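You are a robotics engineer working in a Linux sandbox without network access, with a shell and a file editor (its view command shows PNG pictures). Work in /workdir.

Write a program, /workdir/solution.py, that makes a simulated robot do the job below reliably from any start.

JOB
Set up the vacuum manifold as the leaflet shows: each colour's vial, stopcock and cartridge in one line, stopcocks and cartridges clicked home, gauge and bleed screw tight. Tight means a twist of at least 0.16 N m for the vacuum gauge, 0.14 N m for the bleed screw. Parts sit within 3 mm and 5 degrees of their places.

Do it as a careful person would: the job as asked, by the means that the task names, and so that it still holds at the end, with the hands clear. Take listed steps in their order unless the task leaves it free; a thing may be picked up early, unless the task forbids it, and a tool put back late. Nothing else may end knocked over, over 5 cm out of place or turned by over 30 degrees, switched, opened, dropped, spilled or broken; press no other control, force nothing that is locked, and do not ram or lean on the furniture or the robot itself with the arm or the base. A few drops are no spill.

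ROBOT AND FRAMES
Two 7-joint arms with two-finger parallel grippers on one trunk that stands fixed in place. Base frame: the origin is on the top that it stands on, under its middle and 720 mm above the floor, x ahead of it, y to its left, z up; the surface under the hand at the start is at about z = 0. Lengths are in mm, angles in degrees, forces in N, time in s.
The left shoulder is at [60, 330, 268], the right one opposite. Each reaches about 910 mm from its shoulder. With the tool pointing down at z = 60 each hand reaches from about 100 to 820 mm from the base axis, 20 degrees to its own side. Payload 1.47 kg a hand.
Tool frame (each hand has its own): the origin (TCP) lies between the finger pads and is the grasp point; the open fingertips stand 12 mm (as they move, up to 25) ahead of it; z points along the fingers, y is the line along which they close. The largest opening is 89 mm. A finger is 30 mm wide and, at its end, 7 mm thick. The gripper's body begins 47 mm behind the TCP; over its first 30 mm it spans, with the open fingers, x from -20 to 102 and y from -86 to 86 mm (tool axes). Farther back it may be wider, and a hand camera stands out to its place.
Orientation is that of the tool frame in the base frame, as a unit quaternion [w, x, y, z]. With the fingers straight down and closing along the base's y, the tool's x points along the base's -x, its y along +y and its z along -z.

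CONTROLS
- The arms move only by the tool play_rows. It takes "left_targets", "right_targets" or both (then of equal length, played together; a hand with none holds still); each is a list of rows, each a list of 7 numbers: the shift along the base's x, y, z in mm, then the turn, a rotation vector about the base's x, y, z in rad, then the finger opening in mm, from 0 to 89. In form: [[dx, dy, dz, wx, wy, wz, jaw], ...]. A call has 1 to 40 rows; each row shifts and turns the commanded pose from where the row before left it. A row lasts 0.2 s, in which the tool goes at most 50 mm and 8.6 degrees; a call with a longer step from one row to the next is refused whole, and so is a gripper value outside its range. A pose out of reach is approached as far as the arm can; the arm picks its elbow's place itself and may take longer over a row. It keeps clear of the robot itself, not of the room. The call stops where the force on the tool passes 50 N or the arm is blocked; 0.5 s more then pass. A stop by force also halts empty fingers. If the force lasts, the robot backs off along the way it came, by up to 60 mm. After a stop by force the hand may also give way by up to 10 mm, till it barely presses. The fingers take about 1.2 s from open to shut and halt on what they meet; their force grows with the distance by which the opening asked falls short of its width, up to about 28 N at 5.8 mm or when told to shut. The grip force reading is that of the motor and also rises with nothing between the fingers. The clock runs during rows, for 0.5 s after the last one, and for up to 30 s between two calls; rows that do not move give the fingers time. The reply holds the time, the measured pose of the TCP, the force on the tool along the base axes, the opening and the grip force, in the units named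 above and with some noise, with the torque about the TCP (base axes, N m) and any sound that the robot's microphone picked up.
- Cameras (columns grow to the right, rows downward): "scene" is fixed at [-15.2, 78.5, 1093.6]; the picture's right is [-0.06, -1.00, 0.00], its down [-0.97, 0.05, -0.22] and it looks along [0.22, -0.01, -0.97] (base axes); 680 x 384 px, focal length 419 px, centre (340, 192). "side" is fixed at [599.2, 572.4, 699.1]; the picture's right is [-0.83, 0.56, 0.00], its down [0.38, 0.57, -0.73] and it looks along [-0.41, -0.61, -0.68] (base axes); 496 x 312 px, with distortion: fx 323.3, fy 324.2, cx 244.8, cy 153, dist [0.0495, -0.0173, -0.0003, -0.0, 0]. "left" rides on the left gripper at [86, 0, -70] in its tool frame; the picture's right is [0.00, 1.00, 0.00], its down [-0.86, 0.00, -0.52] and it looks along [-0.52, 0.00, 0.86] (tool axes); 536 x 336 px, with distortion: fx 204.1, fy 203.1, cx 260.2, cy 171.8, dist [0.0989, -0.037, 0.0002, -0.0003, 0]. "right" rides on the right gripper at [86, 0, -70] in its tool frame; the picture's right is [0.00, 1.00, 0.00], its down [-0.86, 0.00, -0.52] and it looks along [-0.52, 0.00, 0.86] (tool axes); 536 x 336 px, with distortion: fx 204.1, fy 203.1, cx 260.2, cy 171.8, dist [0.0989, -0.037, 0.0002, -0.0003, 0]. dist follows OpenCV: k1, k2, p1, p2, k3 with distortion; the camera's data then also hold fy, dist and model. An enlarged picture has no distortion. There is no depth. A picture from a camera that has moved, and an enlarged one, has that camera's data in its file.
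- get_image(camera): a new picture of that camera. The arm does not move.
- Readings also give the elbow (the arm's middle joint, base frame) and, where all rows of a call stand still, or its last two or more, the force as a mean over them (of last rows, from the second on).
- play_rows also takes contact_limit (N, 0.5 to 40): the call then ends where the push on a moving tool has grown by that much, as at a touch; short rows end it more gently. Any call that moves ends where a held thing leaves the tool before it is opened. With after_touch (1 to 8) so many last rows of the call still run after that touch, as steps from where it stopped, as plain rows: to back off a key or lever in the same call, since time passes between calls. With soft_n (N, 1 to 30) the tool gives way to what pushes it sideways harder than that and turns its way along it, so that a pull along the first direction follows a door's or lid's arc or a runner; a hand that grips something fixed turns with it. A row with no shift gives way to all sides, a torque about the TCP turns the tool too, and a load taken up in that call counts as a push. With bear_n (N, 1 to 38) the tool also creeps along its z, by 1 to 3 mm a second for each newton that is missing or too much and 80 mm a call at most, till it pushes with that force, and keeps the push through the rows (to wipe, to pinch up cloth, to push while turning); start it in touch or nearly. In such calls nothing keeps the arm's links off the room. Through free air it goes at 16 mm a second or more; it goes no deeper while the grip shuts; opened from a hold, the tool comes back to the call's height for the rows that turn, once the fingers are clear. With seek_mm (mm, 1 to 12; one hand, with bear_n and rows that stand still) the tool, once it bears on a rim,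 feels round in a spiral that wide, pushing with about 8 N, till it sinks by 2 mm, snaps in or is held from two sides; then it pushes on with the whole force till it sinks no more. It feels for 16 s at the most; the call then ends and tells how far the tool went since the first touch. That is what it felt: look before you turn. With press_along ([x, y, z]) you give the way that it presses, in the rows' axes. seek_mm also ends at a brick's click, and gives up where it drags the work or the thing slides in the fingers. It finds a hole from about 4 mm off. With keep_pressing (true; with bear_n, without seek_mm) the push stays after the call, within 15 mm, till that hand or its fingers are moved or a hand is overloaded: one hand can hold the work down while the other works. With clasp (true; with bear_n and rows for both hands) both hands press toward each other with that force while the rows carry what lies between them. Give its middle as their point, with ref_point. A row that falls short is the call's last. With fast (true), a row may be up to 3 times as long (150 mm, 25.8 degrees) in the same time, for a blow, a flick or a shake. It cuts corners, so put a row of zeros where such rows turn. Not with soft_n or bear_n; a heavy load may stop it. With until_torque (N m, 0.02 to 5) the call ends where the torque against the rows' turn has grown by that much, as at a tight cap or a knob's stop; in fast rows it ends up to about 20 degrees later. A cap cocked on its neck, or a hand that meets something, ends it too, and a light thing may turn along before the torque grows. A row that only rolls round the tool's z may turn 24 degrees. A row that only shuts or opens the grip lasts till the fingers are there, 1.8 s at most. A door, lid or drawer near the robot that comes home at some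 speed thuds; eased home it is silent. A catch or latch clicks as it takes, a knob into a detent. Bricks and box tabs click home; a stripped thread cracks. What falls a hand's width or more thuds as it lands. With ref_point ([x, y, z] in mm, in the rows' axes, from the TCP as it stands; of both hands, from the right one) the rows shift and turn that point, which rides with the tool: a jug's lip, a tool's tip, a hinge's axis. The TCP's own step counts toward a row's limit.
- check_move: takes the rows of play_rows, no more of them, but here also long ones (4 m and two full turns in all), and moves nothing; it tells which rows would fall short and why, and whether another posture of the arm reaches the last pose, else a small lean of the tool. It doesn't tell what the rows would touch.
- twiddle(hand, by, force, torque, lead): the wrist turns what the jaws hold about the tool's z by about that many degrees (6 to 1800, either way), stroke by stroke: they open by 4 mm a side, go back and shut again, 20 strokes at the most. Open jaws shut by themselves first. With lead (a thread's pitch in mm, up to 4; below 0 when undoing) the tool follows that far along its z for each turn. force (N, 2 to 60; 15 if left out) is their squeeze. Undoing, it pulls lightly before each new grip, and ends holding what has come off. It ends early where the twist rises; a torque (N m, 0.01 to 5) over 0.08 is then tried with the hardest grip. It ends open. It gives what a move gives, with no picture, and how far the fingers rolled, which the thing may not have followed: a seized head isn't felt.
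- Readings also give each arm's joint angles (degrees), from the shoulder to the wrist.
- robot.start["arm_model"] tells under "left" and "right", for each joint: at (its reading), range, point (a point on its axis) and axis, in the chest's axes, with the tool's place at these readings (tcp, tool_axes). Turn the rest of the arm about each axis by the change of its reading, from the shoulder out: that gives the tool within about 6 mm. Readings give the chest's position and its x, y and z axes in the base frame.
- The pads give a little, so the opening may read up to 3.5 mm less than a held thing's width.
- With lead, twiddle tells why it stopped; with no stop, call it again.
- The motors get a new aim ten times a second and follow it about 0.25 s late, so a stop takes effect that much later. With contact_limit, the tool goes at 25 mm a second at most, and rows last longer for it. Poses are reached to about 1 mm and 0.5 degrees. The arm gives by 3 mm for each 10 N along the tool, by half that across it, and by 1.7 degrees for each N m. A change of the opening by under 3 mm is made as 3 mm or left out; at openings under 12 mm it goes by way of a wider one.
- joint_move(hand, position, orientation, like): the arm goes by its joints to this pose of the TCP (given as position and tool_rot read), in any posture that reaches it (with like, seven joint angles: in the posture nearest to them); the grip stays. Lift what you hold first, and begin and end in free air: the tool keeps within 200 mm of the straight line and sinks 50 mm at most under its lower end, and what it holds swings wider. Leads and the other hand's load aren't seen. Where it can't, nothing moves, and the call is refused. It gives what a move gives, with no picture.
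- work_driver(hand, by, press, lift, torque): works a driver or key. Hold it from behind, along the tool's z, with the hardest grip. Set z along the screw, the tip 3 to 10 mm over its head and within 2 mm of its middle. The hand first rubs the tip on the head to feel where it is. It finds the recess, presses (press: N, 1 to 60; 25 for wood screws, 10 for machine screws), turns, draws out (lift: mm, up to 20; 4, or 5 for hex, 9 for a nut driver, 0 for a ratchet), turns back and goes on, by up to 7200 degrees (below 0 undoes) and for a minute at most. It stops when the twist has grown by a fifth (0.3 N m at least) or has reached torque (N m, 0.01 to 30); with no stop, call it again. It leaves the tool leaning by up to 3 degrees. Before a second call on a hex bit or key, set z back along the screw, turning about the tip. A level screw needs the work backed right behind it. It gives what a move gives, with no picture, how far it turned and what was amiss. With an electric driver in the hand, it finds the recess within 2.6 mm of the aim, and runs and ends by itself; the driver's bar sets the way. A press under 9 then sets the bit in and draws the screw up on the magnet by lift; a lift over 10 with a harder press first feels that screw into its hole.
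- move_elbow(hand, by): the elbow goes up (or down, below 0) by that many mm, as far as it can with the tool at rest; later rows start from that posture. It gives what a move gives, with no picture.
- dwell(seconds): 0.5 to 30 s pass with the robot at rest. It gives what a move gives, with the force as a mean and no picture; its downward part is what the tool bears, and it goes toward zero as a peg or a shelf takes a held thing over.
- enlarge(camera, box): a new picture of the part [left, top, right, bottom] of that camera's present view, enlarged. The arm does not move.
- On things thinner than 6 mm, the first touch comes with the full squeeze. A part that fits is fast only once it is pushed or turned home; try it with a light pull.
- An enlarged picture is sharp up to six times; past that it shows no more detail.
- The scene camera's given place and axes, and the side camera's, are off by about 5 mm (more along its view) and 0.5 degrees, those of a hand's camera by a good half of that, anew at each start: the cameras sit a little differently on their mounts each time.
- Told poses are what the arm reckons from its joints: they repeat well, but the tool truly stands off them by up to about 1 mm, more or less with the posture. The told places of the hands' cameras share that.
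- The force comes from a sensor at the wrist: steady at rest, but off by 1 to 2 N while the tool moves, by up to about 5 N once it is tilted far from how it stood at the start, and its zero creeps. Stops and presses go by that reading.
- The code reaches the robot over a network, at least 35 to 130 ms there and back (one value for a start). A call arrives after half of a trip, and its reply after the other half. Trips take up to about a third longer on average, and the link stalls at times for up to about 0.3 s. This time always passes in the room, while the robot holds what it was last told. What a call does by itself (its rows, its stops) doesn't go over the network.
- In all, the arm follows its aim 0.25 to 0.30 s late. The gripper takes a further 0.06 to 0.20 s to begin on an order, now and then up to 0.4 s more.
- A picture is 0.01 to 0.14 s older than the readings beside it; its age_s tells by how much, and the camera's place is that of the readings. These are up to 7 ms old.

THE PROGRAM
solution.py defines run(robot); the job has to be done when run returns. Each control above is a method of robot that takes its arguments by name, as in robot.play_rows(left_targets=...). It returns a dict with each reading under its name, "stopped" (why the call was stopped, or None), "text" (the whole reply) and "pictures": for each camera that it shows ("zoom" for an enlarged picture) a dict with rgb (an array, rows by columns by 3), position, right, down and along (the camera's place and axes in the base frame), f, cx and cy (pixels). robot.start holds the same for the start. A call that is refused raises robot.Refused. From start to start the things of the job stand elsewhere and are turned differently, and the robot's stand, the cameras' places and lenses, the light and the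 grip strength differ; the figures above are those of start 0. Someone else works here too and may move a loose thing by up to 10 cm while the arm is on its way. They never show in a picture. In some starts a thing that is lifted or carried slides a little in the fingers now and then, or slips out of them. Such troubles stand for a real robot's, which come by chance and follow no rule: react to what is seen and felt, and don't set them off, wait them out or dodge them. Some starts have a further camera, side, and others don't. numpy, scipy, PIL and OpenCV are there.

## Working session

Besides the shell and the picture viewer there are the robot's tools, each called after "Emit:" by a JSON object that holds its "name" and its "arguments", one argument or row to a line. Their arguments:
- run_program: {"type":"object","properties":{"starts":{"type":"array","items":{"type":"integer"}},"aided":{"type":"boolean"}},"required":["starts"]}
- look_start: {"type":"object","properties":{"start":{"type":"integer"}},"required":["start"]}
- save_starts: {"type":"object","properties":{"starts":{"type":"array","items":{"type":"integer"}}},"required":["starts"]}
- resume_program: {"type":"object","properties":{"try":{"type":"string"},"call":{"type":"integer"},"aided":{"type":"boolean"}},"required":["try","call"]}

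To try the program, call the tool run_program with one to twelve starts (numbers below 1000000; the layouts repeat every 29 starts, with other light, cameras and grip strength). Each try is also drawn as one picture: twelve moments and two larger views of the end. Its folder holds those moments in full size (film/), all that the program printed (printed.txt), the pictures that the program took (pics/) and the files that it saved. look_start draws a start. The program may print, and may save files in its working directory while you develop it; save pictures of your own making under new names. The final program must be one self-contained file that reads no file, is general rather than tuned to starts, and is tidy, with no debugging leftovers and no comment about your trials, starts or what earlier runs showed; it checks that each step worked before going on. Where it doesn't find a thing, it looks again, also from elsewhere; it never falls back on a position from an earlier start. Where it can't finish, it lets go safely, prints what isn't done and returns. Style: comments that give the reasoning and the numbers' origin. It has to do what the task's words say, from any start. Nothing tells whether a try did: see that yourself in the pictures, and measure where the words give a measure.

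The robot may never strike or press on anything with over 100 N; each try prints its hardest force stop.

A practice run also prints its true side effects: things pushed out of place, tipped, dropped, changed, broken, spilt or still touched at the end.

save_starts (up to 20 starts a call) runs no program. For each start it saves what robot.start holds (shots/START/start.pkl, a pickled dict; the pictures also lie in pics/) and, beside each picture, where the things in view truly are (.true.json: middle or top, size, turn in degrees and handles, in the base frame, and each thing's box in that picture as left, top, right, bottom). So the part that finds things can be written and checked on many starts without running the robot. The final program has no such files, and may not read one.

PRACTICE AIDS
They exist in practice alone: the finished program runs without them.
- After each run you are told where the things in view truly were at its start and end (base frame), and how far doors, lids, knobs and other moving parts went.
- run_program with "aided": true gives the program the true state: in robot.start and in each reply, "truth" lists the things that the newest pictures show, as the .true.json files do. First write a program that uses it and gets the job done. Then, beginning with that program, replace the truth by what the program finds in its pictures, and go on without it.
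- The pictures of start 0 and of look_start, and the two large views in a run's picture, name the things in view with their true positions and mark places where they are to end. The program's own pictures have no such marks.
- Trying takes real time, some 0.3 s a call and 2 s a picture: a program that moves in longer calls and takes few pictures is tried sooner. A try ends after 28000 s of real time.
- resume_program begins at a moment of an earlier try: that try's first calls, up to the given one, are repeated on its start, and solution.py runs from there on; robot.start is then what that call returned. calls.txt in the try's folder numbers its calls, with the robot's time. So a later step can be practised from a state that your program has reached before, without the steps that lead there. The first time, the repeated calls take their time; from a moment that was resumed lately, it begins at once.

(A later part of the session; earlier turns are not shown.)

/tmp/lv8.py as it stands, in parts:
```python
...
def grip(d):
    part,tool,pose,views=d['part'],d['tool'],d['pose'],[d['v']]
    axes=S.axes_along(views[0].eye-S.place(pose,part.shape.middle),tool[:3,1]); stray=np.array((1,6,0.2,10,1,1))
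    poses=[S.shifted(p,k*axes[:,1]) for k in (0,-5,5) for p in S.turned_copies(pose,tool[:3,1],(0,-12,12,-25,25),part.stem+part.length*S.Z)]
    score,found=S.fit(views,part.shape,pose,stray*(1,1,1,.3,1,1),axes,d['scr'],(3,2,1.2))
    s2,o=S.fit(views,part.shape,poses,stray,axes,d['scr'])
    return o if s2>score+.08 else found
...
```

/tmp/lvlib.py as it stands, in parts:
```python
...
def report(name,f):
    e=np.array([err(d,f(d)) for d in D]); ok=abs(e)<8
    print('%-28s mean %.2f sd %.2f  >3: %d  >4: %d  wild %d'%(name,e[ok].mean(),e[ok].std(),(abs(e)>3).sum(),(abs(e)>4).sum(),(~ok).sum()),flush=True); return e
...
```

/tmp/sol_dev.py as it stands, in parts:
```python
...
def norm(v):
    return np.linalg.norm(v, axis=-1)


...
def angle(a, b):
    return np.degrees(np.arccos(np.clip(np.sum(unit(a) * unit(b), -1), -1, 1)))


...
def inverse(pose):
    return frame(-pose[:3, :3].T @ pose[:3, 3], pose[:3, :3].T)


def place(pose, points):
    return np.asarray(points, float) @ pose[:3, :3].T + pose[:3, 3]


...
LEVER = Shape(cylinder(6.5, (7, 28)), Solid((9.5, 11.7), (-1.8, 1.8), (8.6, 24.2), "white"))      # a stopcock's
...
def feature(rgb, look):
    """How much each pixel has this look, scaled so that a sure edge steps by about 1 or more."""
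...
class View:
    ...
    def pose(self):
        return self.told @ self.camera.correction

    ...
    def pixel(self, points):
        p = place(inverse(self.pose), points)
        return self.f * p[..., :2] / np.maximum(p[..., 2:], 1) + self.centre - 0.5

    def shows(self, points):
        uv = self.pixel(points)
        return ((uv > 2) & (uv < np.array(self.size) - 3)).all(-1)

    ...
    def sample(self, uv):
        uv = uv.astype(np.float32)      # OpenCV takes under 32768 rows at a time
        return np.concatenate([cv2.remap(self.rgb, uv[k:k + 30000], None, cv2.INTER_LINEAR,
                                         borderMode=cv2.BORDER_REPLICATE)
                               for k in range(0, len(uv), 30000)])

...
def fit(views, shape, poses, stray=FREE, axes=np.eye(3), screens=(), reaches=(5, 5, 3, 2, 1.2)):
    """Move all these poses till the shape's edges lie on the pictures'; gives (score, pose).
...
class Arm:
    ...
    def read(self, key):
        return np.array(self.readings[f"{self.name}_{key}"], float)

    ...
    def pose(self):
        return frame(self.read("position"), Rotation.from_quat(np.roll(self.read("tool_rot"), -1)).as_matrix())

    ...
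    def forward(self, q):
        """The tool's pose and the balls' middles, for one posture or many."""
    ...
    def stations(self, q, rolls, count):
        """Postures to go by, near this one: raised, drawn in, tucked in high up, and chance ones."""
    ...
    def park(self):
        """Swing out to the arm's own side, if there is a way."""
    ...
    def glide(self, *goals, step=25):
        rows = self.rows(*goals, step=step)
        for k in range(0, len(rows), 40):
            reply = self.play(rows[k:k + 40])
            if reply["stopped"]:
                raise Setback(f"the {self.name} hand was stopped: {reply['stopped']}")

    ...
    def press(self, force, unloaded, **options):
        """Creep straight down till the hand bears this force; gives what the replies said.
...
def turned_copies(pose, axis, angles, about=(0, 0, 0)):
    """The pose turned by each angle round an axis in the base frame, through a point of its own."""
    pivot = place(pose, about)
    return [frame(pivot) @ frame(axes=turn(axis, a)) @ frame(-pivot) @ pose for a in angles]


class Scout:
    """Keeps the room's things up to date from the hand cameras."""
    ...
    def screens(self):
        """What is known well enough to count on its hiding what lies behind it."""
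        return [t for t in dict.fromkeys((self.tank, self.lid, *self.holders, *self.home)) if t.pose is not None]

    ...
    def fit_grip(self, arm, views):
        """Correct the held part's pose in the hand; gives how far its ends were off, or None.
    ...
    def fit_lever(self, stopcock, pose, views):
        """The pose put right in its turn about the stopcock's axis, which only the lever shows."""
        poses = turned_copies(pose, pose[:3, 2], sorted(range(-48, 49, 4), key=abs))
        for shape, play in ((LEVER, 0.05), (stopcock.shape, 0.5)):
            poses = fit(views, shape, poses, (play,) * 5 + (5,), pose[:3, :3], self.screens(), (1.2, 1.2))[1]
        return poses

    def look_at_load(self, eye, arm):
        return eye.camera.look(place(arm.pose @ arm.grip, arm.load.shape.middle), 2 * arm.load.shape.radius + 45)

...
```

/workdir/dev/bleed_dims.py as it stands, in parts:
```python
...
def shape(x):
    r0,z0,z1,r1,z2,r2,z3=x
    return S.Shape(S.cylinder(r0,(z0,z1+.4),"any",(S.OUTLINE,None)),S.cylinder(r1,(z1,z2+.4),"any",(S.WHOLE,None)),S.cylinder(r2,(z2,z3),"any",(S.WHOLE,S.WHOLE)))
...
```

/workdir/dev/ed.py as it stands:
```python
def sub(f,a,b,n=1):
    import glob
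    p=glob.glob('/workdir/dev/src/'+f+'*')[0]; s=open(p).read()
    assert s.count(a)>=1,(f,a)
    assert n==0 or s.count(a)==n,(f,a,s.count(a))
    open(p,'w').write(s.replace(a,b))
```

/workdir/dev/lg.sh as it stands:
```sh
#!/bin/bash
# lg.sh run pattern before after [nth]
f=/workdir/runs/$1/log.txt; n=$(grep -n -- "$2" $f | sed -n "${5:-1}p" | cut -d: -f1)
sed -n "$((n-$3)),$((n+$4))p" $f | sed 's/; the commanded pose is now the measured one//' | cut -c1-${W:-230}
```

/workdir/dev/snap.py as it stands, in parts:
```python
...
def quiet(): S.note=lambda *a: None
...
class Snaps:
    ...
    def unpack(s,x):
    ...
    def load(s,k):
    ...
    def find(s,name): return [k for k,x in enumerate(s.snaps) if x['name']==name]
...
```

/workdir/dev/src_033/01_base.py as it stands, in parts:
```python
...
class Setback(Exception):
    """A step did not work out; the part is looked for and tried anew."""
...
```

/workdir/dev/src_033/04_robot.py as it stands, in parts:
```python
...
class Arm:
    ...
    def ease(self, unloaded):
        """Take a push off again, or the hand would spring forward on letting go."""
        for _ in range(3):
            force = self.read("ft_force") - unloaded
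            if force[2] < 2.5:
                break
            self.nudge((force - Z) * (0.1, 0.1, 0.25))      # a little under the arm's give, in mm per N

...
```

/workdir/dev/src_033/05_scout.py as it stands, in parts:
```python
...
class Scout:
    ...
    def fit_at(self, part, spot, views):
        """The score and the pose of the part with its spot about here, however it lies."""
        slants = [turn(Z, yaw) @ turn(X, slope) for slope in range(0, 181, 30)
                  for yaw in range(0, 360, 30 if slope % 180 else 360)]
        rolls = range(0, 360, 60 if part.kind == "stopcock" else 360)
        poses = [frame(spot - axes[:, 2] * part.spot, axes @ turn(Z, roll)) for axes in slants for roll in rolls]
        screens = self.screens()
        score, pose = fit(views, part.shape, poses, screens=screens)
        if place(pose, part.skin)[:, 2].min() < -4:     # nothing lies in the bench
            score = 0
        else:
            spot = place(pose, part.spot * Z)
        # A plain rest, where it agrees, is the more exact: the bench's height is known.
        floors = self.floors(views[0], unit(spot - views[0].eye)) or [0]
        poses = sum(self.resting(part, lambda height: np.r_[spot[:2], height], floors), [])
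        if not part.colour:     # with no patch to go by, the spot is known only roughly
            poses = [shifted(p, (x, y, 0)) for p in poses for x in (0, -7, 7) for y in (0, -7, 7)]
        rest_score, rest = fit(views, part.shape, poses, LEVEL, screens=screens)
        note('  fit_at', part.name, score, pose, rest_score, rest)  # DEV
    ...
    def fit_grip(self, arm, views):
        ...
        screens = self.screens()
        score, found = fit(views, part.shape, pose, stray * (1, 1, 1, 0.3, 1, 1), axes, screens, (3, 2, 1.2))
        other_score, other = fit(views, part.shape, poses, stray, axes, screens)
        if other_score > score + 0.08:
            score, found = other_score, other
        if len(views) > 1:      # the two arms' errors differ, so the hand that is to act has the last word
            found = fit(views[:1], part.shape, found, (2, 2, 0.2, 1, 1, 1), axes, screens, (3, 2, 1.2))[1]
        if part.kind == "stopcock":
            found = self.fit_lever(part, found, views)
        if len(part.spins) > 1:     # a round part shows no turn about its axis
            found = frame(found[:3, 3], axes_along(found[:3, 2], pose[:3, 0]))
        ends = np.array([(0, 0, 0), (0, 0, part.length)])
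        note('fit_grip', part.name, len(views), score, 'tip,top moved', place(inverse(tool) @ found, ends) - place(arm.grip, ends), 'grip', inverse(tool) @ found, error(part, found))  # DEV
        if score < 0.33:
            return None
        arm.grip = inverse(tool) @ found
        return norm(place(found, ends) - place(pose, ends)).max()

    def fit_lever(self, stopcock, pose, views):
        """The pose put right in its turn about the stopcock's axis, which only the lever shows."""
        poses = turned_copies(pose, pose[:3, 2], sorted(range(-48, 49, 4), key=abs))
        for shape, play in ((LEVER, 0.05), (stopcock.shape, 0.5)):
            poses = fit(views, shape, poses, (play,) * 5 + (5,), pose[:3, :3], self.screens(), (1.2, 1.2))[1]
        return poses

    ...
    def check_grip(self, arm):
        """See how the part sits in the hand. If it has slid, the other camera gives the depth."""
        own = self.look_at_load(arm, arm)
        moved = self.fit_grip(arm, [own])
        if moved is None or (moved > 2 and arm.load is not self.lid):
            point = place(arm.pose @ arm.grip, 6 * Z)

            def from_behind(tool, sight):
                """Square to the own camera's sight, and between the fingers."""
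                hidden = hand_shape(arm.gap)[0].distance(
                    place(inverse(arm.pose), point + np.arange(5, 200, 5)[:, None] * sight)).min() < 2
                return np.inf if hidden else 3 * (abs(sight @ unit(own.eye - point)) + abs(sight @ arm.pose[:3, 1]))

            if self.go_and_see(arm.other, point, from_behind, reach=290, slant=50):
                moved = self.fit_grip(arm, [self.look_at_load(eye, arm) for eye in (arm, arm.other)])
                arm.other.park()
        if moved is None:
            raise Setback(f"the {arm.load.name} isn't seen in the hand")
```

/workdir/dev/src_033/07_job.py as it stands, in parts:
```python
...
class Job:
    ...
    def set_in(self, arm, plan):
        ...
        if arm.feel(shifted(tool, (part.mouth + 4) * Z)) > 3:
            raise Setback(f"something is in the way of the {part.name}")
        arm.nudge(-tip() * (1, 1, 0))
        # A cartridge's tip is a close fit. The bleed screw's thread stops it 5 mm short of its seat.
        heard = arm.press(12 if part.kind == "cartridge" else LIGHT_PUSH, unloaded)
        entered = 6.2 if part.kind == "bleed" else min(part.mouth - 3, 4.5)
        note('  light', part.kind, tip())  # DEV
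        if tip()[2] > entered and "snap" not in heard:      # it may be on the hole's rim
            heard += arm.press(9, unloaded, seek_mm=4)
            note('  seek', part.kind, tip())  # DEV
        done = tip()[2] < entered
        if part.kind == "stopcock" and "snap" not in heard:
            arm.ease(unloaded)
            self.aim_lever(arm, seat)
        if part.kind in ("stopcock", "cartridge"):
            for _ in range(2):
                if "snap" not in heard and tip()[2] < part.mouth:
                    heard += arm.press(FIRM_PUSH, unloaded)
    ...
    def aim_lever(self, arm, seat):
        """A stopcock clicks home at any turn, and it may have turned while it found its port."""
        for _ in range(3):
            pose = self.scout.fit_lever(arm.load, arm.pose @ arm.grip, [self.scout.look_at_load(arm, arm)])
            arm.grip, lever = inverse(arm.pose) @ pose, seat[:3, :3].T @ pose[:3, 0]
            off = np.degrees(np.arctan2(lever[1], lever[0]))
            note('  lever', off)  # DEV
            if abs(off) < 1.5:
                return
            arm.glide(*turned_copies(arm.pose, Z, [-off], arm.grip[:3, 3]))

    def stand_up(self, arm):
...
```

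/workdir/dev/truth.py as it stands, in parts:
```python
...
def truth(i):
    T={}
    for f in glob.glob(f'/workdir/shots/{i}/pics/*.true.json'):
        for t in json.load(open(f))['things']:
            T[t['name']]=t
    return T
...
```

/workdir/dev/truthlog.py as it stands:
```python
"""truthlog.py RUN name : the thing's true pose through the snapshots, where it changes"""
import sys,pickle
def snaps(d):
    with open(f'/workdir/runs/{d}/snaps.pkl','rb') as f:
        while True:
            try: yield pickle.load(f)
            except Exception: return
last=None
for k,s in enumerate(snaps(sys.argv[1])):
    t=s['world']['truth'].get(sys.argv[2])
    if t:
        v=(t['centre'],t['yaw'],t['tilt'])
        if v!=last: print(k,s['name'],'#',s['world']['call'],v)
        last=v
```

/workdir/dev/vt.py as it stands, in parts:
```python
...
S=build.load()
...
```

```bash
cd /workdir && timeout 100 python dev/truthlog.py 033_start220 "red stopcock" | tail -16 | head -12 | cut -c1-100; W=230 dev/lg.sh 033_start220 "^SET red stopcock" 6 62 | grep -v "^@" | grep -v "^   \. .* play_  "
```

```text
126 sight_manifold # 454 ([318.0, 274.0, 146.0], -95.0, 29)
130 fit_lever # 464 ([318.0, 275.0, 121.0], -95.0, 28)
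131 fit_lever # 466 ([318.0, 274.0, 121.0], -93.0, 28)
132 fit_lever # 468 ([318.0, 274.0, 121.0], -95.0, 29)
133 sight_manifold # 474 ([319.0, 275.0, 121.0], -96.0, 29)
135 sight_manifold # 476 ([318.0, 273.0, 126.0], -96.0, 28)
138 sight_manifold # 482 ([317.0, 274.0, 146.0], -95.0, 28)
142 fit_lever # 492 ([318.0, 274.0, 121.0], -96.0, 28)
143 sight_manifold # 498 ([318.0, 274.0, 121.0], -96.0, 29)
145 sight_manifold # 500 ([317.0, 272.0, 126.0], -96.0, 28)
148 locate # 514 ([366.0, -291.0, 6.0], -171.0, 90)
172 fit_grip # 609 ([331.0, -1.0, 170.0], -110.0, 45)
   . 849.4 #440 l joint {'dq': 0.5} [504.6, 316.6, 324.6] F [0.4, -0.1, 1.1] gap 26.2 
   . 851.8 #441 l joint {'dq': 2.3} [230.2, 709.4, 400.0] F [0.0, -0.1, 0.2] gap 26.2 
SET red stopcock right [[324.1, 273.8, 147.7] z[-0.0, 0.0, -1.0] x[-1.0, 0.0, 0.0]] cost 2.69
   . 858.0 #442 r joint {'dq': 3.8} [324.2, 273.3, 192.7] F [-0.2, 0.4, 0.5] gap 12.5 
track manifold lid 0.67 [[329.8, 209.9, 86.0] z[-0.0, 0.0, 1.0] x[-0.0, -1.0, 0.0]] moved 1.07 pic #445 err [-0.2, -0.1, 4.0] tilt 0/0 yaw -90.0
fit_grip red stopcock 1 0.5 tip,top moved [[-12.86, -0.1, -3.45], [1.43, -0.09, 0.48]] grip [[-13.3, -0.1, 40.2] z[0.511, 0.0, -0.86] x[0.79, -0.38, 0.47]] pic #446 err [3.6, -0.3, 0.4] tilt 31/1 yaw -66.0
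   . 862.2 #447 l joint {'dq': 9.7} [452.8, 275.5, 286.9] F [-0.5, -0.3, -0.3] gap 26.2 
fit_grip red stopcock 2 0.62 tip,top moved [[1.06, 0.68, -0.39], [0.6, 0.92, -0.66]] grip [[-12.2, 0.6, 39.8] z[0.494, 0.009, -0.869] x[0.79, -0.43, 0.44]] pic #449 err [3.3, 0.7, 0.5] tilt 30/1 yaw -66.0
   . 864.2 #450 l joint {'dq': 1.8} [228.0, 711.8, 400.1] F [-0.1, 0.0, 0.1] gap 26.2 
SLID red stopcock
SET red stopcock right [[331.6, 268.1, 144.7] z[-0.442, 0.222, -0.869] x[-0.79, 0.37, 0.49]] cost 2.26
   . 865.7 #451 r joint {'dq': 2.6} [331.3, 268.6, 190.2] F [-0.4, 0.6, 0.1] gap 12.5 
track manifold lid 0.66 [[329.4, 210.1, 86.0] z[-0.0, 0.0, 1.0] x[-0.0, -1.0, 0.0]] moved 0.41 pic #454 err [-0.6, 0.1, 4.0] tilt 0/0 yaw -90.0
fit_grip red stopcock 1 0.72 tip,top moved [[0.21, -0.35, 0.21], [0.17, -0.24, 0.19]] grip [[-12.0, 0.2, 40.1] z[0.493, 0.013, -0.87] x[0.79, -0.43, 0.44]] pic #455 err [3.1, -1.6, -0.9] tilt 0/29 yaw -95.0
   . 869.0 #457 r dwell {'seconds': 0.5} [331.7, 268.9, 171.3] F [-0.5, 0.5, 0.4] gap 12.5 
   . 871.2 #458 r play_ {'contact_limit': 4} [331.5, 268.3, 155.8] F [-0.3, 0.5, 0.4] gap 12.2 
   . 874.6 #460 r play_ {'bear_n': 5, 'soft_n': 2} [331.6, 268.8, 146.4] F [-0.8, -0.8, 5.0] gap 12.2 
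  light stopcock [0.18, 0.53, 1.63]
  lever -1.93
  lever 2.61
  lever -0.51
   . 881.5 #469 r play_ {'bear_n': 22, 'soft_n': 7.333333333333333} [332.1, 268.9, 146.3] F [-2.5, -4.9, 21.8] gap 12.2 
  firm stopcock [0.81, 1.31, 1.69]
   . 884.1 #470 r play_ {'bear_n': 22, 'soft_n': 7.333333333333333} [332.2, 269.1, 146.3] F [-2.4, -4.2, 21.7] gap 12.2 
  firm stopcock [1.01, 1.58, 1.68]
track manifold lid 0.63 [[330.1, 211.1, 86.0] z[-0.0, 0.0, 1.0] x[-0.0, -1.0, 0.0]] moved 1.15 pic #474 err [-0.9, 0.1, 4.0] tilt 0/0 yaw -90.0
track manifold lid 0.64 [[330.0, 209.9, 86.0] z[0.0, 0.0, 1.0] x[-0.0, -1.0, 0.0]] moved 0.58 pic #476 err [-1.0, -0.1, 4.0] tilt 0/0 yaw -90.0
  HOLDS [[330.1, 211.1, 86.0] z[-0.0, 0.0, 1.0] x[-0.0, -1.0, 0.0]] [[330.0, 209.9, 86.0] z[0.0, 0.0, 1.0] x[-0.0, -1.0, 0.0]]
SETBACK the red stopcock didn't go in
SET red stopcock right [[331.1, 268.2, 144.7] z[-0.44, 0.222, -0.87] x[-0.79, 0.37, 0.49]] cost 3.7
   . 891.2 #479 r joint {'dq': 0.5} [331.0, 268.3, 171.5] F [-0.3, 0.5, 0.6] gap 12.2 
```

```bash
cd /workdir && grep -n -B1 "^fit_grip red stopcock" runs/033_start220/log.txt | grep "@" | head -8; timeout 200 python dev/snap.py 033_start220:122,124 2>&1 | cut -c1-200
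```

```text
612-@115 fit_lever
617-@117 fit_lever
635-@122 fit_lever
639-@124 fit_lever
651-@129 fit_lever
696-@141 fit_lever
864-@173 fit_lever
879-@177 fit_lever
Traceback (most recent call last):
  File "/workdir/dev/snap.py", line 71, in <module>
    for k in ks.split(','): ims+=R.show(int(k))
                                 ~~~~~~^^^^^^^^
  File "/workdir/dev/snap.py", line 63, in show
    return [label(draw(v,thing.shape,pose,size,screens=sc.screens(),span=max(2.6*thing.shape.radius,60) if thing.shape.radius<100 else 250),f'{s.start}@{k} {s.name} {thing.name}') for v in a[1][:4]]
                  ~~~~^^^^^^^^^^^^^^^^^^^^^^^^^^^^^^^^^^^^^^^^^^^^^^^^^^^^^^^^^^^^^^^^^^^^^^^^^^^^^^^^^^^^^^^^^^^^^^^^^^^^^^^^^^^^^^^^^^^^^
  File "/workdir/dev/vt.py", line 18, in draw
    c=S.place(pose,shape.middle); uv=v.pixel(c); mm=(c-v.eye)@v.pose[:3,2]/v.f
                                     ^^^^^^^
AttributeError: 'numpy.ndarray' object has no attribute 'pixel'
```

```bash
cd /workdir && timeout 200 python dev/snap.py 033_start220:121,123,128 2>&1 | cut -c1-200
```

```text
fit_grip red stopcock 1 0.5 tip,top moved [[-12.86, -0.1, -3.45], [1.43, -0.09, 0.48]] grip [[-13.3, -0.1, 40.2] z[0.511, 0.0, -0.86] x[0.79, -0.38, 0.47]] pic #446 err [3.6, -0.3, 0.4] tilt 31/1 yaw 
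fit_grip red stopcock 2 0.62 tip,top moved [[1.06, 0.68, -0.39], [0.6, 0.92, -0.66]] grip [[-12.2, 0.6, 39.8] z[0.494, 0.009, -0.869] x[0.79, -0.43, 0.44]] pic #449 err [3.3, 0.7, 0.5] tilt 30/1 yaw -
fit_grip red stopcock 1 0.72 tip,top moved [[0.21, -0.35, 0.21], [0.17, -0.24, 0.19]] grip [[-12.0, 0.2, 40.1] z[0.493, 0.013, -0.87] x[0.79, -0.43, 0.44]] pic #455 err [3.1, -1.6, -0.9] tilt 0/29 yaw
```

View /workdir/view/a.png

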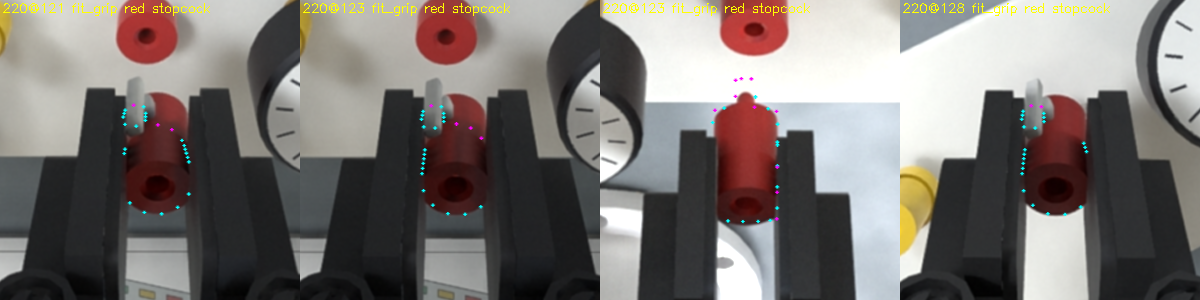

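```bash
cd /workdir && cat > /tmp/fg.py <<'E'
import sys,glob,pickle,numpy as np
sys.path.insert(0,'/workdir/dev')
from snap import *
quiet()
out=[]
for d in sorted(glob.glob('/workdir/runs/03[23]_*'))[int(sys.argv[2])::2]:
    R=Snaps(d.split('/')[-1])
    for k in R.find('fit_grip'):
        if 'stopcock' not in R.unpack(R.snaps[k]['world']['arms'][R.snaps[k]['args'][0][1]=='right'][0]).name: continue
        f,a,kw=R.load(k); arm=a[0]; t=R.truth.get(arm.load.name)
        if t is None: continue
        r=f(*a,**kw); p=arm.pose@arm.grip
        yaw=(np.degrees(np.arctan2(p[1,0],p[0,0]))-t['yaw']+270)%360-180 if t['tilt']<8 else 0
        out.append((d[-3:],k,len(a[1]),r,S.angle(p[:3,2],S.Z)-t['tilt'],yaw,*(S.place(p,arm.load.shape.middle)-t['centre'])))
pickle.dump(out,open(f'/tmp/fg_{sys.argv[1]}{sys.argv[2]}.pkl','wb'))
E
cat > /tmp/fgs.py <<'E'
import sys,pickle,numpy as np
for n in sys.argv[1:]:
    o=sum((pickle.load(open(f'/tmp/fg_{n}{i}.pkl','rb')) for i in (0,1)),[]); A=np.array([x[4:] for x in o]); bad=abs(A[:,0])>6
    print(n,len(o),'none',sum(x[3] is None for x in o),'tilt sd %.2f'%A[~bad,0].std(),'yaw sd %.2f'%A[(A[:,1]!=0)&~bad,1].std(),'pos sd',A[~bad,2:].std(0).round(2),[(x[0],x[1],x[2],round(x[4])) for x,b in zip(o,bad) if b])
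E
(timeout 560 python /tmp/fg.py old 0 & timeout 560 python /tmp/fg.py old 1; wait); python /tmp/fgs.py old
```

```text
old 311 none 0 tilt sd 1.07 yaw sd 5.83 pos sd [0.78 0.94 0.8 ] [('181', 91, 1, 29), ('183', 136, 1, 30), ('185', 131, 1, 28), ('220', 121, 1, 30), ('220', 123, 2, 29), ('220', 128, 1, -29), ('220', 140, 1, -28)]
```

```bash
cd /workdir && cat > /tmp/e1.py <<'E'
import sys; sys.path.insert(0,'/workdir/dev')
from ed import sub
sub('05','''        screens = self.screens()
        score, found = fit(views, part.shape, pose, stray * (1, 1, 1, 0.3, 1, 1), axes, screens, (3, 2, 1.2))
''','''        screens = self.screens()
        # A lever that has merely turned would otherwise count against the pose as it was.
        stayed = self.fit_lever(part, pose, views) if part.kind == "stopcock" else pose
        score, found = fit(views, part.shape, [pose, stayed], stray * (1, 1, 1, 0.3, 1, 1), axes, screens, (3, 2, 1.2))
''')
sub('05','''        for shape, play in ((LEVER, 0.05), (stopcock.shape, 0.5)):
            poses = fit(views, shape, poses, (play,) * 5 + (5,), pose[:3, :3], self.screens(), (1.2, 1.2))[1]
''','''        # A degree is only 0.2 mm at the lever. Coarse steps take in a blurred edge whole, and so
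        # find its middle better than fine ones.
        for shape, play, reaches in ((LEVER, 0.05, (3, 2)), (stopcock.shape, 1, (3, 3, 3))):
            poses = fit(views, shape, poses, (play,) * 5 + (5,), pose[:3, :3], self.screens(), reaches)[1]
''')
sub('05','''        own = self.look_at_load(arm, arm)
        moved = self.fit_grip(arm, [own])
''','''        own, before = self.look_at_load(arm, arm), arm.grip
        moved = self.fit_grip(arm, [own])
''')
sub('05','''                moved = self.fit_grip(arm, [self.look_at_load(eye, arm) for eye in (arm, arm.other)])
                arm.other.park()
''','''                views = [self.look_at_load(eye, arm) for eye in (arm, arm.other)]
                arm.grip = before       # the single view may have misled
                moved = self.fit_grip(arm, views)
                arm.other.park()
''')
E
python /tmp/e1.py && (timeout 560 python /tmp/fg.py new 0 & timeout 560 python /tmp/fg.py new 1; wait); python /tmp/fgs.py old new
```

```text
old 311 none 0 tilt sd 1.07 yaw sd 5.83 pos sd [0.78 0.94 0.8 ] [('181', 91, 1, 29), ('183', 136, 1, 30), ('185', 131, 1, 28), ('220', 121, 1, 30), ('220', 123, 2, 29), ('220', 128, 1, -29), ('220', 140, 1, -28)]
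new 311 none 0 tilt sd 1.01 yaw sd 7.91 pos sd [0.71 0.95 0.85] [('220', 123, 2, 28), ('220', 128, 1, -29), ('220', 140, 1, -28)]
```

```bash
cd /workdir && python - <<'E'
import pickle,numpy as np
for n in ('old','new'):
    o=sum((pickle.load(open(f'/tmp/fg_{n}{i}.pkl','rb')) for i in (0,1)),[])
    y=np.array([x[5] for x in o if x[5] and abs(x[5])<5]); print(n,len(y),y.mean().round(2),y.std().round(2),[(x[0],x[1],x[2],round(x[4]),round(x[5])) for x in o if abs(x[5])>5])
E
```

```text
old 101 0.51 1.68 [('188', 119, 1, -1, -44), ('202', 129, 1, 0, 22), ('202', 150, 1, 1, 26)]
new 98 0.38 1.19 [('188', 119, 1, -1, -44), ('188', 162, 1, 2, -44), ('180', 116, 1, 0, -25), ('202', 129, 1, 0, 23), ('202', 150, 1, 1, 27), ('220', 164, 1, 0, -24)]
```

```bash
cd /workdir && timeout 200 python dev/snap.py 032_start188:119,162 033_start180:116 033_start202:129,150 033_start220:164 2>&1 | cut -c1-30,110-240
```

```text
fit_grip red stopcock 1 0.59 t3.4] z[0.022, 0.001, -1.0] x[0.93, 0.36, 0.02]] pic #441 err [0.1, 1.3, 0.3] tilt 1/2 yaw -67.0
fit_grip blue stopcock 1 0.6 t.5] z[0.034, -0.0, -0.999] x[0.94, 0.35, 0.03]] pic #624 err [0.4, 1.8, 0.1] tilt 2/0 yaw -67.0
fit_grip blue stopcock 1 0.62 z[0.016, -0.0, -1.0] x[0.92, 0.38, 0.01]] pic #461 err [-0.7, 1.1, -1.1] tilt 1/1 yaw -87.0
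fit_grip yellow stopcock 1 0.75.4] z[0.005, -0.007, -1.0] x[0.91, -0.41, 0.01]] pic #492 err [0.5, -0.5, -1.7] tilt 0/0 yaw -89.0
fit_grip blue stopcock 1 0.65 [0.008, -0.005, -1.0] x[0.92, -0.4, 0.01]] pic #571 err [-0.2, -0.9, -0.6] tilt 1/0 yaw -93.0
fit_grip green stopcock 1 0.696] z[0.003, -0.009, -1.0] x[0.91, 0.41, -0.0]] pic #574 err [-0.2, 1.0, -0.9] tilt 1/1 yaw -90.0
```

View /workdir/view/a.png

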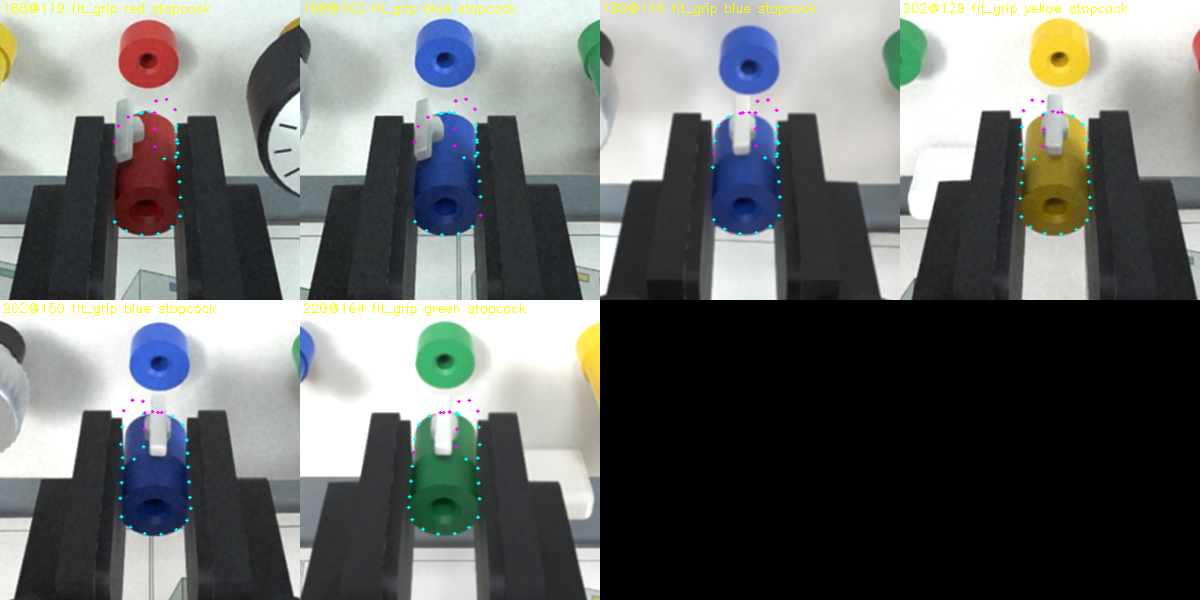

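```bash
cd /workdir && grep -n "def turned_copies" -A6 dev/src/01_base.py; grep -n "def place" -A4 dev/src/01_base.py; cat > /tmp/e2.py <<'E'
import sys; sys.path.insert(0,'/workdir/dev')
from ed import sub
sub('05','''self.fit_lever(part, pose, views) if''','''self.fit_lever(arm, pose, views) if''')
sub('05','''found = self.fit_lever(part, found, views)''','''found = self.fit_lever(arm, found, views)''')
sub('05','''    def fit_lever(self, stopcock, pose, views):
        """The pose put right in its turn about the stopcock's axis, which only the lever shows."""
        poses = turned_copies(pose, pose[:3, 2], sorted(range(-48, 49, 4), key=abs))
''','''    def fit_lever(self, arm, pose, views):
        """A held stopcock's pose put right in its turn about the axis, which only the lever shows."""
        poses = np.array(turned_copies(pose, pose[:3, 2], sorted(range(-48, 49, 4), key=abs)))
        # The body's sheen has edges like the lever's. But held by its top, the stopcock shows the
        # hand's own camera the lever's upper half as the brightest thing between the fingers.
        if arm.grip[2, 2] < -0.8 and views[0].camera is arm.camera:
            face = np.array([place(p, [(11.7, 0, z) for z in range(17, 24)]) for p in poses])
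            brightness = feature(views[0].sample(views[0].pixel(face)), "white").mean(1)
            poses = poses[brightness > brightness.max() - 2]
''')
sub('05','''(stopcock.shape, 1, (3, 3, 3))''','''(arm.load.shape, 1, (3, 3, 3))''')
sub('07','''        for _ in range(3):
            pose = self.scout.fit_lever(arm.load, arm.pose @ arm.grip, [self.scout.look_at_load(arm, arm)])
''','''        for allowed in (1, 1.5, 2, 2.5):        # degrees; the hand turns to within a half
            pose = self.scout.fit_lever(arm, arm.pose @ arm.grip, [self.scout.look_at_load(arm, arm)])
''')
sub('07','''            if abs(off) < 1.5:
                return
            arm.glide(*turned_copies(arm.pose, Z, [-off], arm.grip[:3, 3]))
''','''            if abs(off) < allowed:
                return
            arm.glide(*turned_copies(arm.pose, Z, [-off], arm.grip[:3, 3]))
        raise Setback(f"the lever of the {arm.load.name} doesn't come straight")
''')
sub('07','''            heard += arm.press(9, unloaded, seek_mm=4)
''','''            # Under what it takes to click, since a stopcock turns as it feels round.
            heard += arm.press(7 if part.kind == "stopcock" else 9, unloaded, seek_mm=4)
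''')
E
python /tmp/e2.py && (timeout 560 python /tmp/fg.py new 0 & timeout 560 python /tmp/fg.py new 1; wait); python /tmp/fgs.py old new; python - <<'E'
import pickle,numpy as np
for n in ('new',):
    o=sum((pickle.load(open(f'/tmp/fg_{n}{i}.pkl','rb')) for i in (0,1)),[])
    y=np.array([x[5] for x in o if x[5] and abs(x[5])<5]); print(n,len(y),y.mean().round(2),y.std().round(2),[(x[0],x[1],x[2],round(x[4]),round(x[5])) for x in o if abs(x[5])>3])
E
```

```text
68:def place(pose, points):
69-    return np.asarray(points, float) @ pose[:3, :3].T + pose[:3, 3]
70-
71-
72-def shifted(pose, step):
old 311 none 0 tilt sd 1.07 yaw sd 5.83 pos sd [0.78 0.94 0.8 ] [('181', 91, 1, 29), ('183', 136, 1, 30), ('185', 131, 1, 28), ('220', 121, 1, 30), ('220', 123, 2, 29), ('220', 128, 1, -29), ('220', 140, 1, -28)]
new 311 none 0 tilt sd 1.01 yaw sd 1.77 pos sd [0.71 0.93 0.85] [('220', 123, 2, 28), ('220', 128, 1, -29), ('220', 140, 1, -28)]
new 103 0.38 1.26 [('183', 138, 2, 1, 3), ('184', 114, 1, -1, 5), ('187', 105, 1, 0, -13), ('220', 123, 2, 28, 4)]
```

```bash
cd /workdir && cat > /tmp/e3.py <<'E'
import sys; sys.path.insert(0,'/workdir/dev')
from ed import sub
sub('04','''        waiting = set(range(len(stations)))

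        def leg(way, k):
            yield norm(stations[k] - way[-1]) + norm(goal - stations[k]) - norm(goal - way[-1]) + 0.3 * (k > 0)
''','''        waiting = set(range(len(stations)))
        # What slips from the fingers bounces the farther, the higher it was carried.
        tolls = 0.3 + bool(self.load) * np.maximum(self.forward(np.array(stations))[0][:, 2, 3] - 180, 0) / 80

        def leg(way, k):
            yield norm(stations[k] - way[-1]) + norm(goal - stations[k]) - norm(goal - way[-1]) + tolls[k] * (k > 0)
''')
E
python /tmp/e3.py; cat > /tmp/lv10.py <<'E'
exec(open('/tmp/lvlib.py').read())
def f(d):
    arm=SimpleNamespace(load=d['part'],grip=S.inverse(d['tool'])@d['pose'],camera=d['v'].camera)
    return S.Scout.fit_lever(SimpleNamespace(screens=lambda: d['scr']),arm,d['pose'],[d['v']])
e=report('now',f); print([(d['run'][-3:],d['k'],round(x,1)) for d,x in zip(D,e) if abs(x)>2.8])
E
timeout 300 python /tmp/lv10.py; W=260 dev/lg.sh 033_start194 "can't reach all" 6 0 | grep -v "^@"; W=260 dev/lg.sh 033_start194 "can't reach all" 6 0 2| grep -v "^@"; W=230 dev/lg.sh 033_start220 "can't get at the red stop" 8 0 | grep -v "^@"; grep -c REFUSED runs/033*/log.txt | cut -d: -f2 | xargs
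```

```text
now                          mean 0.52 sd 1.23  >3: 2  >4: 1  wild 0
[('151', 143, np.float64(2.9)), ('187', 143, np.float64(3.0)), ('193', 133, np.float64(6.3)), ('196', 93, np.float64(-3.2)), ('196', 111, np.float64(-2.8))]
   . 501.2 #257 r joint {'dq': 1.3} [205.3, -32.3, 173.3] F [0.0, -0.1, 0.3] gap 37.6 
REFUSED right [6.0, -35.0, 37.0, 155.0, -121.0, -34.0, 145.0] [-23.0, -36.0, 47.0, 154.0, -157.0, -67.0, 148.0] [147.91, -234.49, 166.72] [-0.17, -0.12, -0.98] other [57.0, -10.0, 8.0, 100.0, 1.0, 91.0, 109.0]
   . 504.1 #260 r play_  [148.1, -234.5, 167.4] F [-0.4, 0.0, 0.1] gap 37.6 
REFUSED right [3.0, -25.0, 31.0, 152.0, -167.0, -62.0, 167.0] [-28.0, -28.0, 57.0, 158.0, -154.0, -53.0, 150.0] [147.91, -234.49, 106.72] [-0.17, -0.12, -0.98] other [57.0, -10.0, 8.0, 100.0, 1.0, 91.0, 109.0]
   . 506.6 #263 r play_  [147.5, -234.0, 106.3] F [-0.4, 0.1, 0.2] gap 37.6 
   . right check_move ["right hand would fall short: row 2 (row 2: the arm would meet the robot's body; short by 9.0 mm and 0.0 degrees; another posture of the arm reaches the last pose)"]
SETBACK the right arm can't reach all the way
   . 552.4 #276 r joint {'dq': 1.6} [176.2, -18.9, 175.0] F [-0.3, 0.0, 0.5] gap 37.6 
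REFUSED right [10.0, -37.0, 39.0, 155.0, -120.0, -34.0, 129.0] [-15.0, -38.0, 48.0, 154.0, -158.0, -66.0, 130.0] [141.72, -229.14, 166.72] [-0.1, -0.18, -0.98] other [57.0, -10.0, 8.0, 100.0, 1.0, 91.0, 109.0]
   . 555.4 #279 r play_  [141.6, -229.1, 166.4] F [-0.6, -0.1, -0.2] gap 37.6 
REFUSED right [6.0, -27.0, 36.0, 152.0, -168.0, -62.0, 149.0] [-20.0, -30.0, 59.0, 158.0, -155.0, -53.0, 132.0] [141.72, -229.14, 106.72] [-0.1, -0.18, -0.98] other [57.0, -10.0, 8.0, 100.0, 1.0, 91.0, 109.0]
   . 558.0 #282 r play_  [141.4, -228.9, 107.0] F [-0.3, -0.1, 0.4] gap 37.6 
   . right check_move ["right hand would fall short: row 2 (row 2: the arm would meet the robot's body; short by 7.0 mm and 0.0 degrees; another posture of the arm reaches the last pose)"]
SETBACK the right arm can't reach all the way
   . 1077.7 #607 l joint {'dq': 1.0} [332.3, 97.8, 268.6] F [0.0, -0.2, 0.8] gap 26.9 
fit_grip red stopcock 2 0.62 tip,top moved [[0.97, -0.46, -0.37], [0.99, 0.07, 0.27]] grip [[0.6, -3.2, 18.8] z[-0.999, 0.025, 0.024] x[0.01, 0.86, -0.51]] pic #609 err [-0.4, -2.1, 0.8] tilt 46/45 yaw -110.0
  taking 0 0 0
   . left check_move ['left hand would fall short: row 1 (row 1: joint 7 at its end (1 is at the shoulder); short by 18.0 mm and 10.0 degrees; another posture of the arm reaches the last pose)']
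   . 1079.0 #611 l play_  [332.3, 97.7, 268.6] F [0.1, -0.2, 0.9] gap 26.9 
   . 1079.8 #612 l play_  [332.3, 97.7, 268.6] F [0.1, -0.1, 0.8] gap 26.9 
SETBACK the other hand can't get at the red stopcock
9 7 4 2 13 4 7 13 7 3 9 4
```

```bash
cd /workdir && cat dev/src/01_base.py && sed -n '150,185p;203,240p' dev/src/02_shapes.py; cat dev/build.py
```

```text
"""Set up the vacuum manifold in the leaflet's order: vials, lid, gauge and bleed screw,
stopcocks, cartridges.

Each thing is a small model of boxes and cylinders. The same models are fitted to the edges in
the hand cameras' pictures and keep the hands clear of the room. A part that stands is taken from
above and set in at once; one that lies is taken across its side and passed to the other hand,
which holds it from its top. Lengths are in mm, angles in degrees, forces in N.
"""
import contextlib
import copy
import heapq
import itertools
from types import SimpleNamespace

import cv2
import numpy as np
from scipy.spatial.transform import Rotation

X, Y, Z = np.eye(3)


class Setback(Exception):
    """A step did not work out; the part is looked for and tried anew."""
    blame = 1       # how far it counts against the way the part is held


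class NoWay(Setback):
    """An arm can't get to where it should."""
    blame = 0.5


class Moved(Setback):
    """The manifold isn't where the plan had it."""
    blame = 0


# ---------------------------------------------------------------------------------------------
# Poses, as 4 x 4 matrices, and a search
# ---------------------------------------------------------------------------------------------

def norm(v):
    return np.linalg.norm(v, axis=-1)


def unit(v):
    v = np.asarray(v, float)
    return v / np.maximum(norm(v), 1e-9)[..., None]


def turn(axis, degrees):
    return Rotation.from_rotvec(unit(axis) * np.radians(degrees)).as_matrix()


def angle(a, b):
    return np.degrees(np.arccos(np.clip(np.sum(unit(a) * unit(b), -1), -1, 1)))


def frame(origin=(0, 0, 0), axes=np.eye(3)):
    pose = np.eye(4)
    pose[:3, :3], pose[:3, 3] = axes, origin
    return pose


def inverse(pose):
    return frame(-pose[:3, :3].T @ pose[:3, 3], pose[:3, :3].T)


def place(pose, points):
    return np.asarray(points, float) @ pose[:3, :3].T + pose[:3, 3]


def shifted(pose, step):
    return frame(pose[:3, 3] + step, pose[:3, :3])


def axes_along(z, x=(0.8, 0.6, 0.01)):
    """Axes with this z and with their x as near to the given one as can be."""
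    y = unit(np.cross(z, x))
    return np.stack([np.cross(y, unit(z)), y, unit(z)], 1)


def pointing_down(yaw, lean=0):
    """Tool axes. At yaw 0 the camera is on the robot's side; a lean lifts the camera's side."""
    return turn(Z, yaw) @ np.diag([-1.0, 1, -1]) @ turn(Y, lean)


def levelled(pose, height):
    """The pose stood upright at this height, with its heading kept."""
    return frame([*pose[:2, 3], height], axes_along(Z, pose[:3, 0]))



def cheapest(options, patience=150000):
    """The best of many options, of which only the promising ones are worked out; or None.

    Each option is a generator that yields its costs one by one, the quickly known first; a cost
    below 0 counts as none. It ends by returning its plan, a list of finer options, or nothing if
    it proves impossible.
    """
    order = itertools.count()
    queue = [(0, next(order), option) for option in options]
    while queue and next(order) < patience:
        cost, rank, option = heapq.heappop(queue)
        try:
            heapq.heappush(queue, (cost + max(next(option), 0), rank, option))
        except StopIteration as end:
            if isinstance(end.value, SimpleNamespace):
                end.value.cost = cost
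                return end.value
            for finer in end.value or ():
                heapq.heappush(queue, (cost, next(order), finer))
    return None
FITTINGS_HOLDER = Shape(
    Solid((-95, 95), (-85, 85), (0, 16), "dark"),
    *[cylinder(r, (16, 16), "dark", (None, WHOLE), (x, y)) for x, y, r in
      [(-40, -62, 5.4), (40, -62, 3.8)] + [(x, y, 2.6) for x in (-69, -23, 23, 69) for y in (0, 55)]])
VIAL_HOLDER = Shape(Solid((-95, 95), (-20, 20), (0, 25), "dark"))
LEVER = Shape(cylinder(6.5, (7, 28)), Solid((9.5, 11.7), (-1.8, 1.8), (8.6, 24.2), "white"))      # a stopcock's
# A leaflet's frame lies in its face, with x along the foot and y up the slope.
LEAFLET = Shape(Solid((-210, 210), (0, 298), (0, 0), "white", (None, WHOLE)),
                Solid((-215, 215), (0, 303), (-130, 0), clear=True))
LEAFLET_SLOPE = 63


class Part(Thing):
    """A part that is set in. Its frame starts at its lower tip, with z up its axis.

    length: from tip to top.
    spot:   how far up the axis the patch lies by which it is noticed in a picture.
    rests:  the ways it can rest: its axes, and the tip's height (below 0 where it is in a hole).
    grips:  the stretches of the axis that are fit to be held, each with its width.
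    head:   how far the fingers reach over its top when they set it in.
    seat:   the tip's height over the bench when it is home.
    mouth:  how far above that the tip meets its hole.
    spins:  the turns about its axis, in the tank's frame, that the leaflet allows.
    """

    def __init__(self, kind, colour=None):
        self.kind, self.colour = kind, colour
        self.line = LINE.get(colour or kind, np.zeros(3))
        self.stem = np.zeros(3)         # a point on the line along which it is held
        self.spins = range(0, 360, 15)
        self.leads = []                 # where else it may be, if it isn't at its pose
        upright, upside_down = np.eye(3), turn(X, 180)
        if kind == "vial":
            shape = Shape(cylinder(7.8, (0, 20), clear=True),
                          cylinder(7.9, (20, 43), "any", (None, None), clear=True),
                          cylinder(8.3, (43.2, 69.2), colour, (NEAR, NEAR)),
            shape = Shape(cylinder(1.8, (0.4, 7), "white", (OUTLINE, None)),
                          cylinder(5, (7, 12)),
                          cylinder(7.75, (12, 35), "white", (None, None)),
                          cylinder(8.1, (35.2, 66.5), colour, (NEAR, NEAR)),
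                          cylinder(7.75, (67, 70.5)),
                          cylinder(10.5, (70.5, 73), "white"))
            self.length, self.spot, self.head = 73, 51, 15
            self.rests = [(turn(X, 87.3), 7.2), (upside_down, 73), (upright, -8)]
            self.grips = [(13, 70, 16), (70.5, 73, 21)]
            self.seat, self.mouth = 125, 7
        elif kind == "gauge":
            shape = Shape(cylinder(4.5, (0, 9), "yellow", (OUTLINE, None)),
                          cylinder(8.7, (8.4, 17), "yellow", (OUTLINE, None)),
                          cylinder(19.9, (17.5, 36), "dark"),
                          cylinder(18.3, (36, 36.4), "white", (None, WHOLE)))
            self.length, self.spot, self.head = 37, 32, 13
            self.rests = [(upright, 0), (turn(X, 90), 20), (upside_down, 37), (upright, -8)]
            self.grips = [(9, 16, 18), (19, 36, 40)]
            self.seat, self.mouth = 103.5, 7.5
        elif kind == "bleed":
            shape = Shape(cylinder(2.6, (0.5, 8.3), "any", (OUTLINE, None)),
                          cylinder(7.6, (7.9, 16.5), "any", (WHOLE, None)),
                          cylinder(11.8, (16.1, 30), "any", (WHOLE, WHOLE)))
            self.length, self.spot, self.head = 30, 26, 11
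            self.rests = [(upright, 0), (turn(X, 90), 12), (turn(X, 62), 2.3), (upside_down, 30), (upright, -8)]
            self.grips = [(8.5, 15.5, 16), (16.5, 30, 24)]
            self.seat, self.mouth = 103.5, 7.5
        else:       # the lid, which is held by its handle
            shape, self.stem = LID, 31 * Y
            self.length, self.spot, self.head = 38, 21, 17
            self.rests = [(upright, 0)]
            self.grips = [(15, 38, 10)]
            self.seat, self.mouth = LID_HEIGHT, 6
            self.spins = [0]
        self.skin = shape.surface(5 if kind == "lid" else 2)
        titles = {"gauge": "vacuum gauge", "bleed": "bleed screw", "lid": "manifold lid"}
        super().__init__(titles.get(kind, f"{colour} {kind}"), shape)
"""build.py [final] [extra files...] -> /workdir/solution.py"""
import sys,glob,re
def source(final=False,extra=(),upto=None):
    out=[]
    for f in sorted(glob.glob('/workdir/dev/src/*.py'))+list(extra):
        if upto and f.split('/')[-1][:2].isdigit() and int(f.split('/')[-1][:2])>upto: continue
        out.append(open(f).read())
    s=''.join(out)
    if final:
        s=re.sub(r'(?ms)^[ ]*# DEV<.*?# DEV>\n','',s)
        s=re.sub(r'(?m)^.*# DEV$\n','',s)
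        s=re.sub(r'\n{4,}','\n\n\n',s).rstrip()+'\n'
    return s
def load(upto=None):
    import types
    src=source(upto=upto); open('/tmp/sol_dev.py','w').write(src)
    m=types.ModuleType('sol'); exec(compile(src,'/tmp/sol_dev.py','exec'),m.__dict__); return m
if __name__=='__main__':
    a=sys.argv[1:]; final='final' in a
    open('/workdir/solution.py','w').write(source(final,[x for x in a if x!='final']))
```

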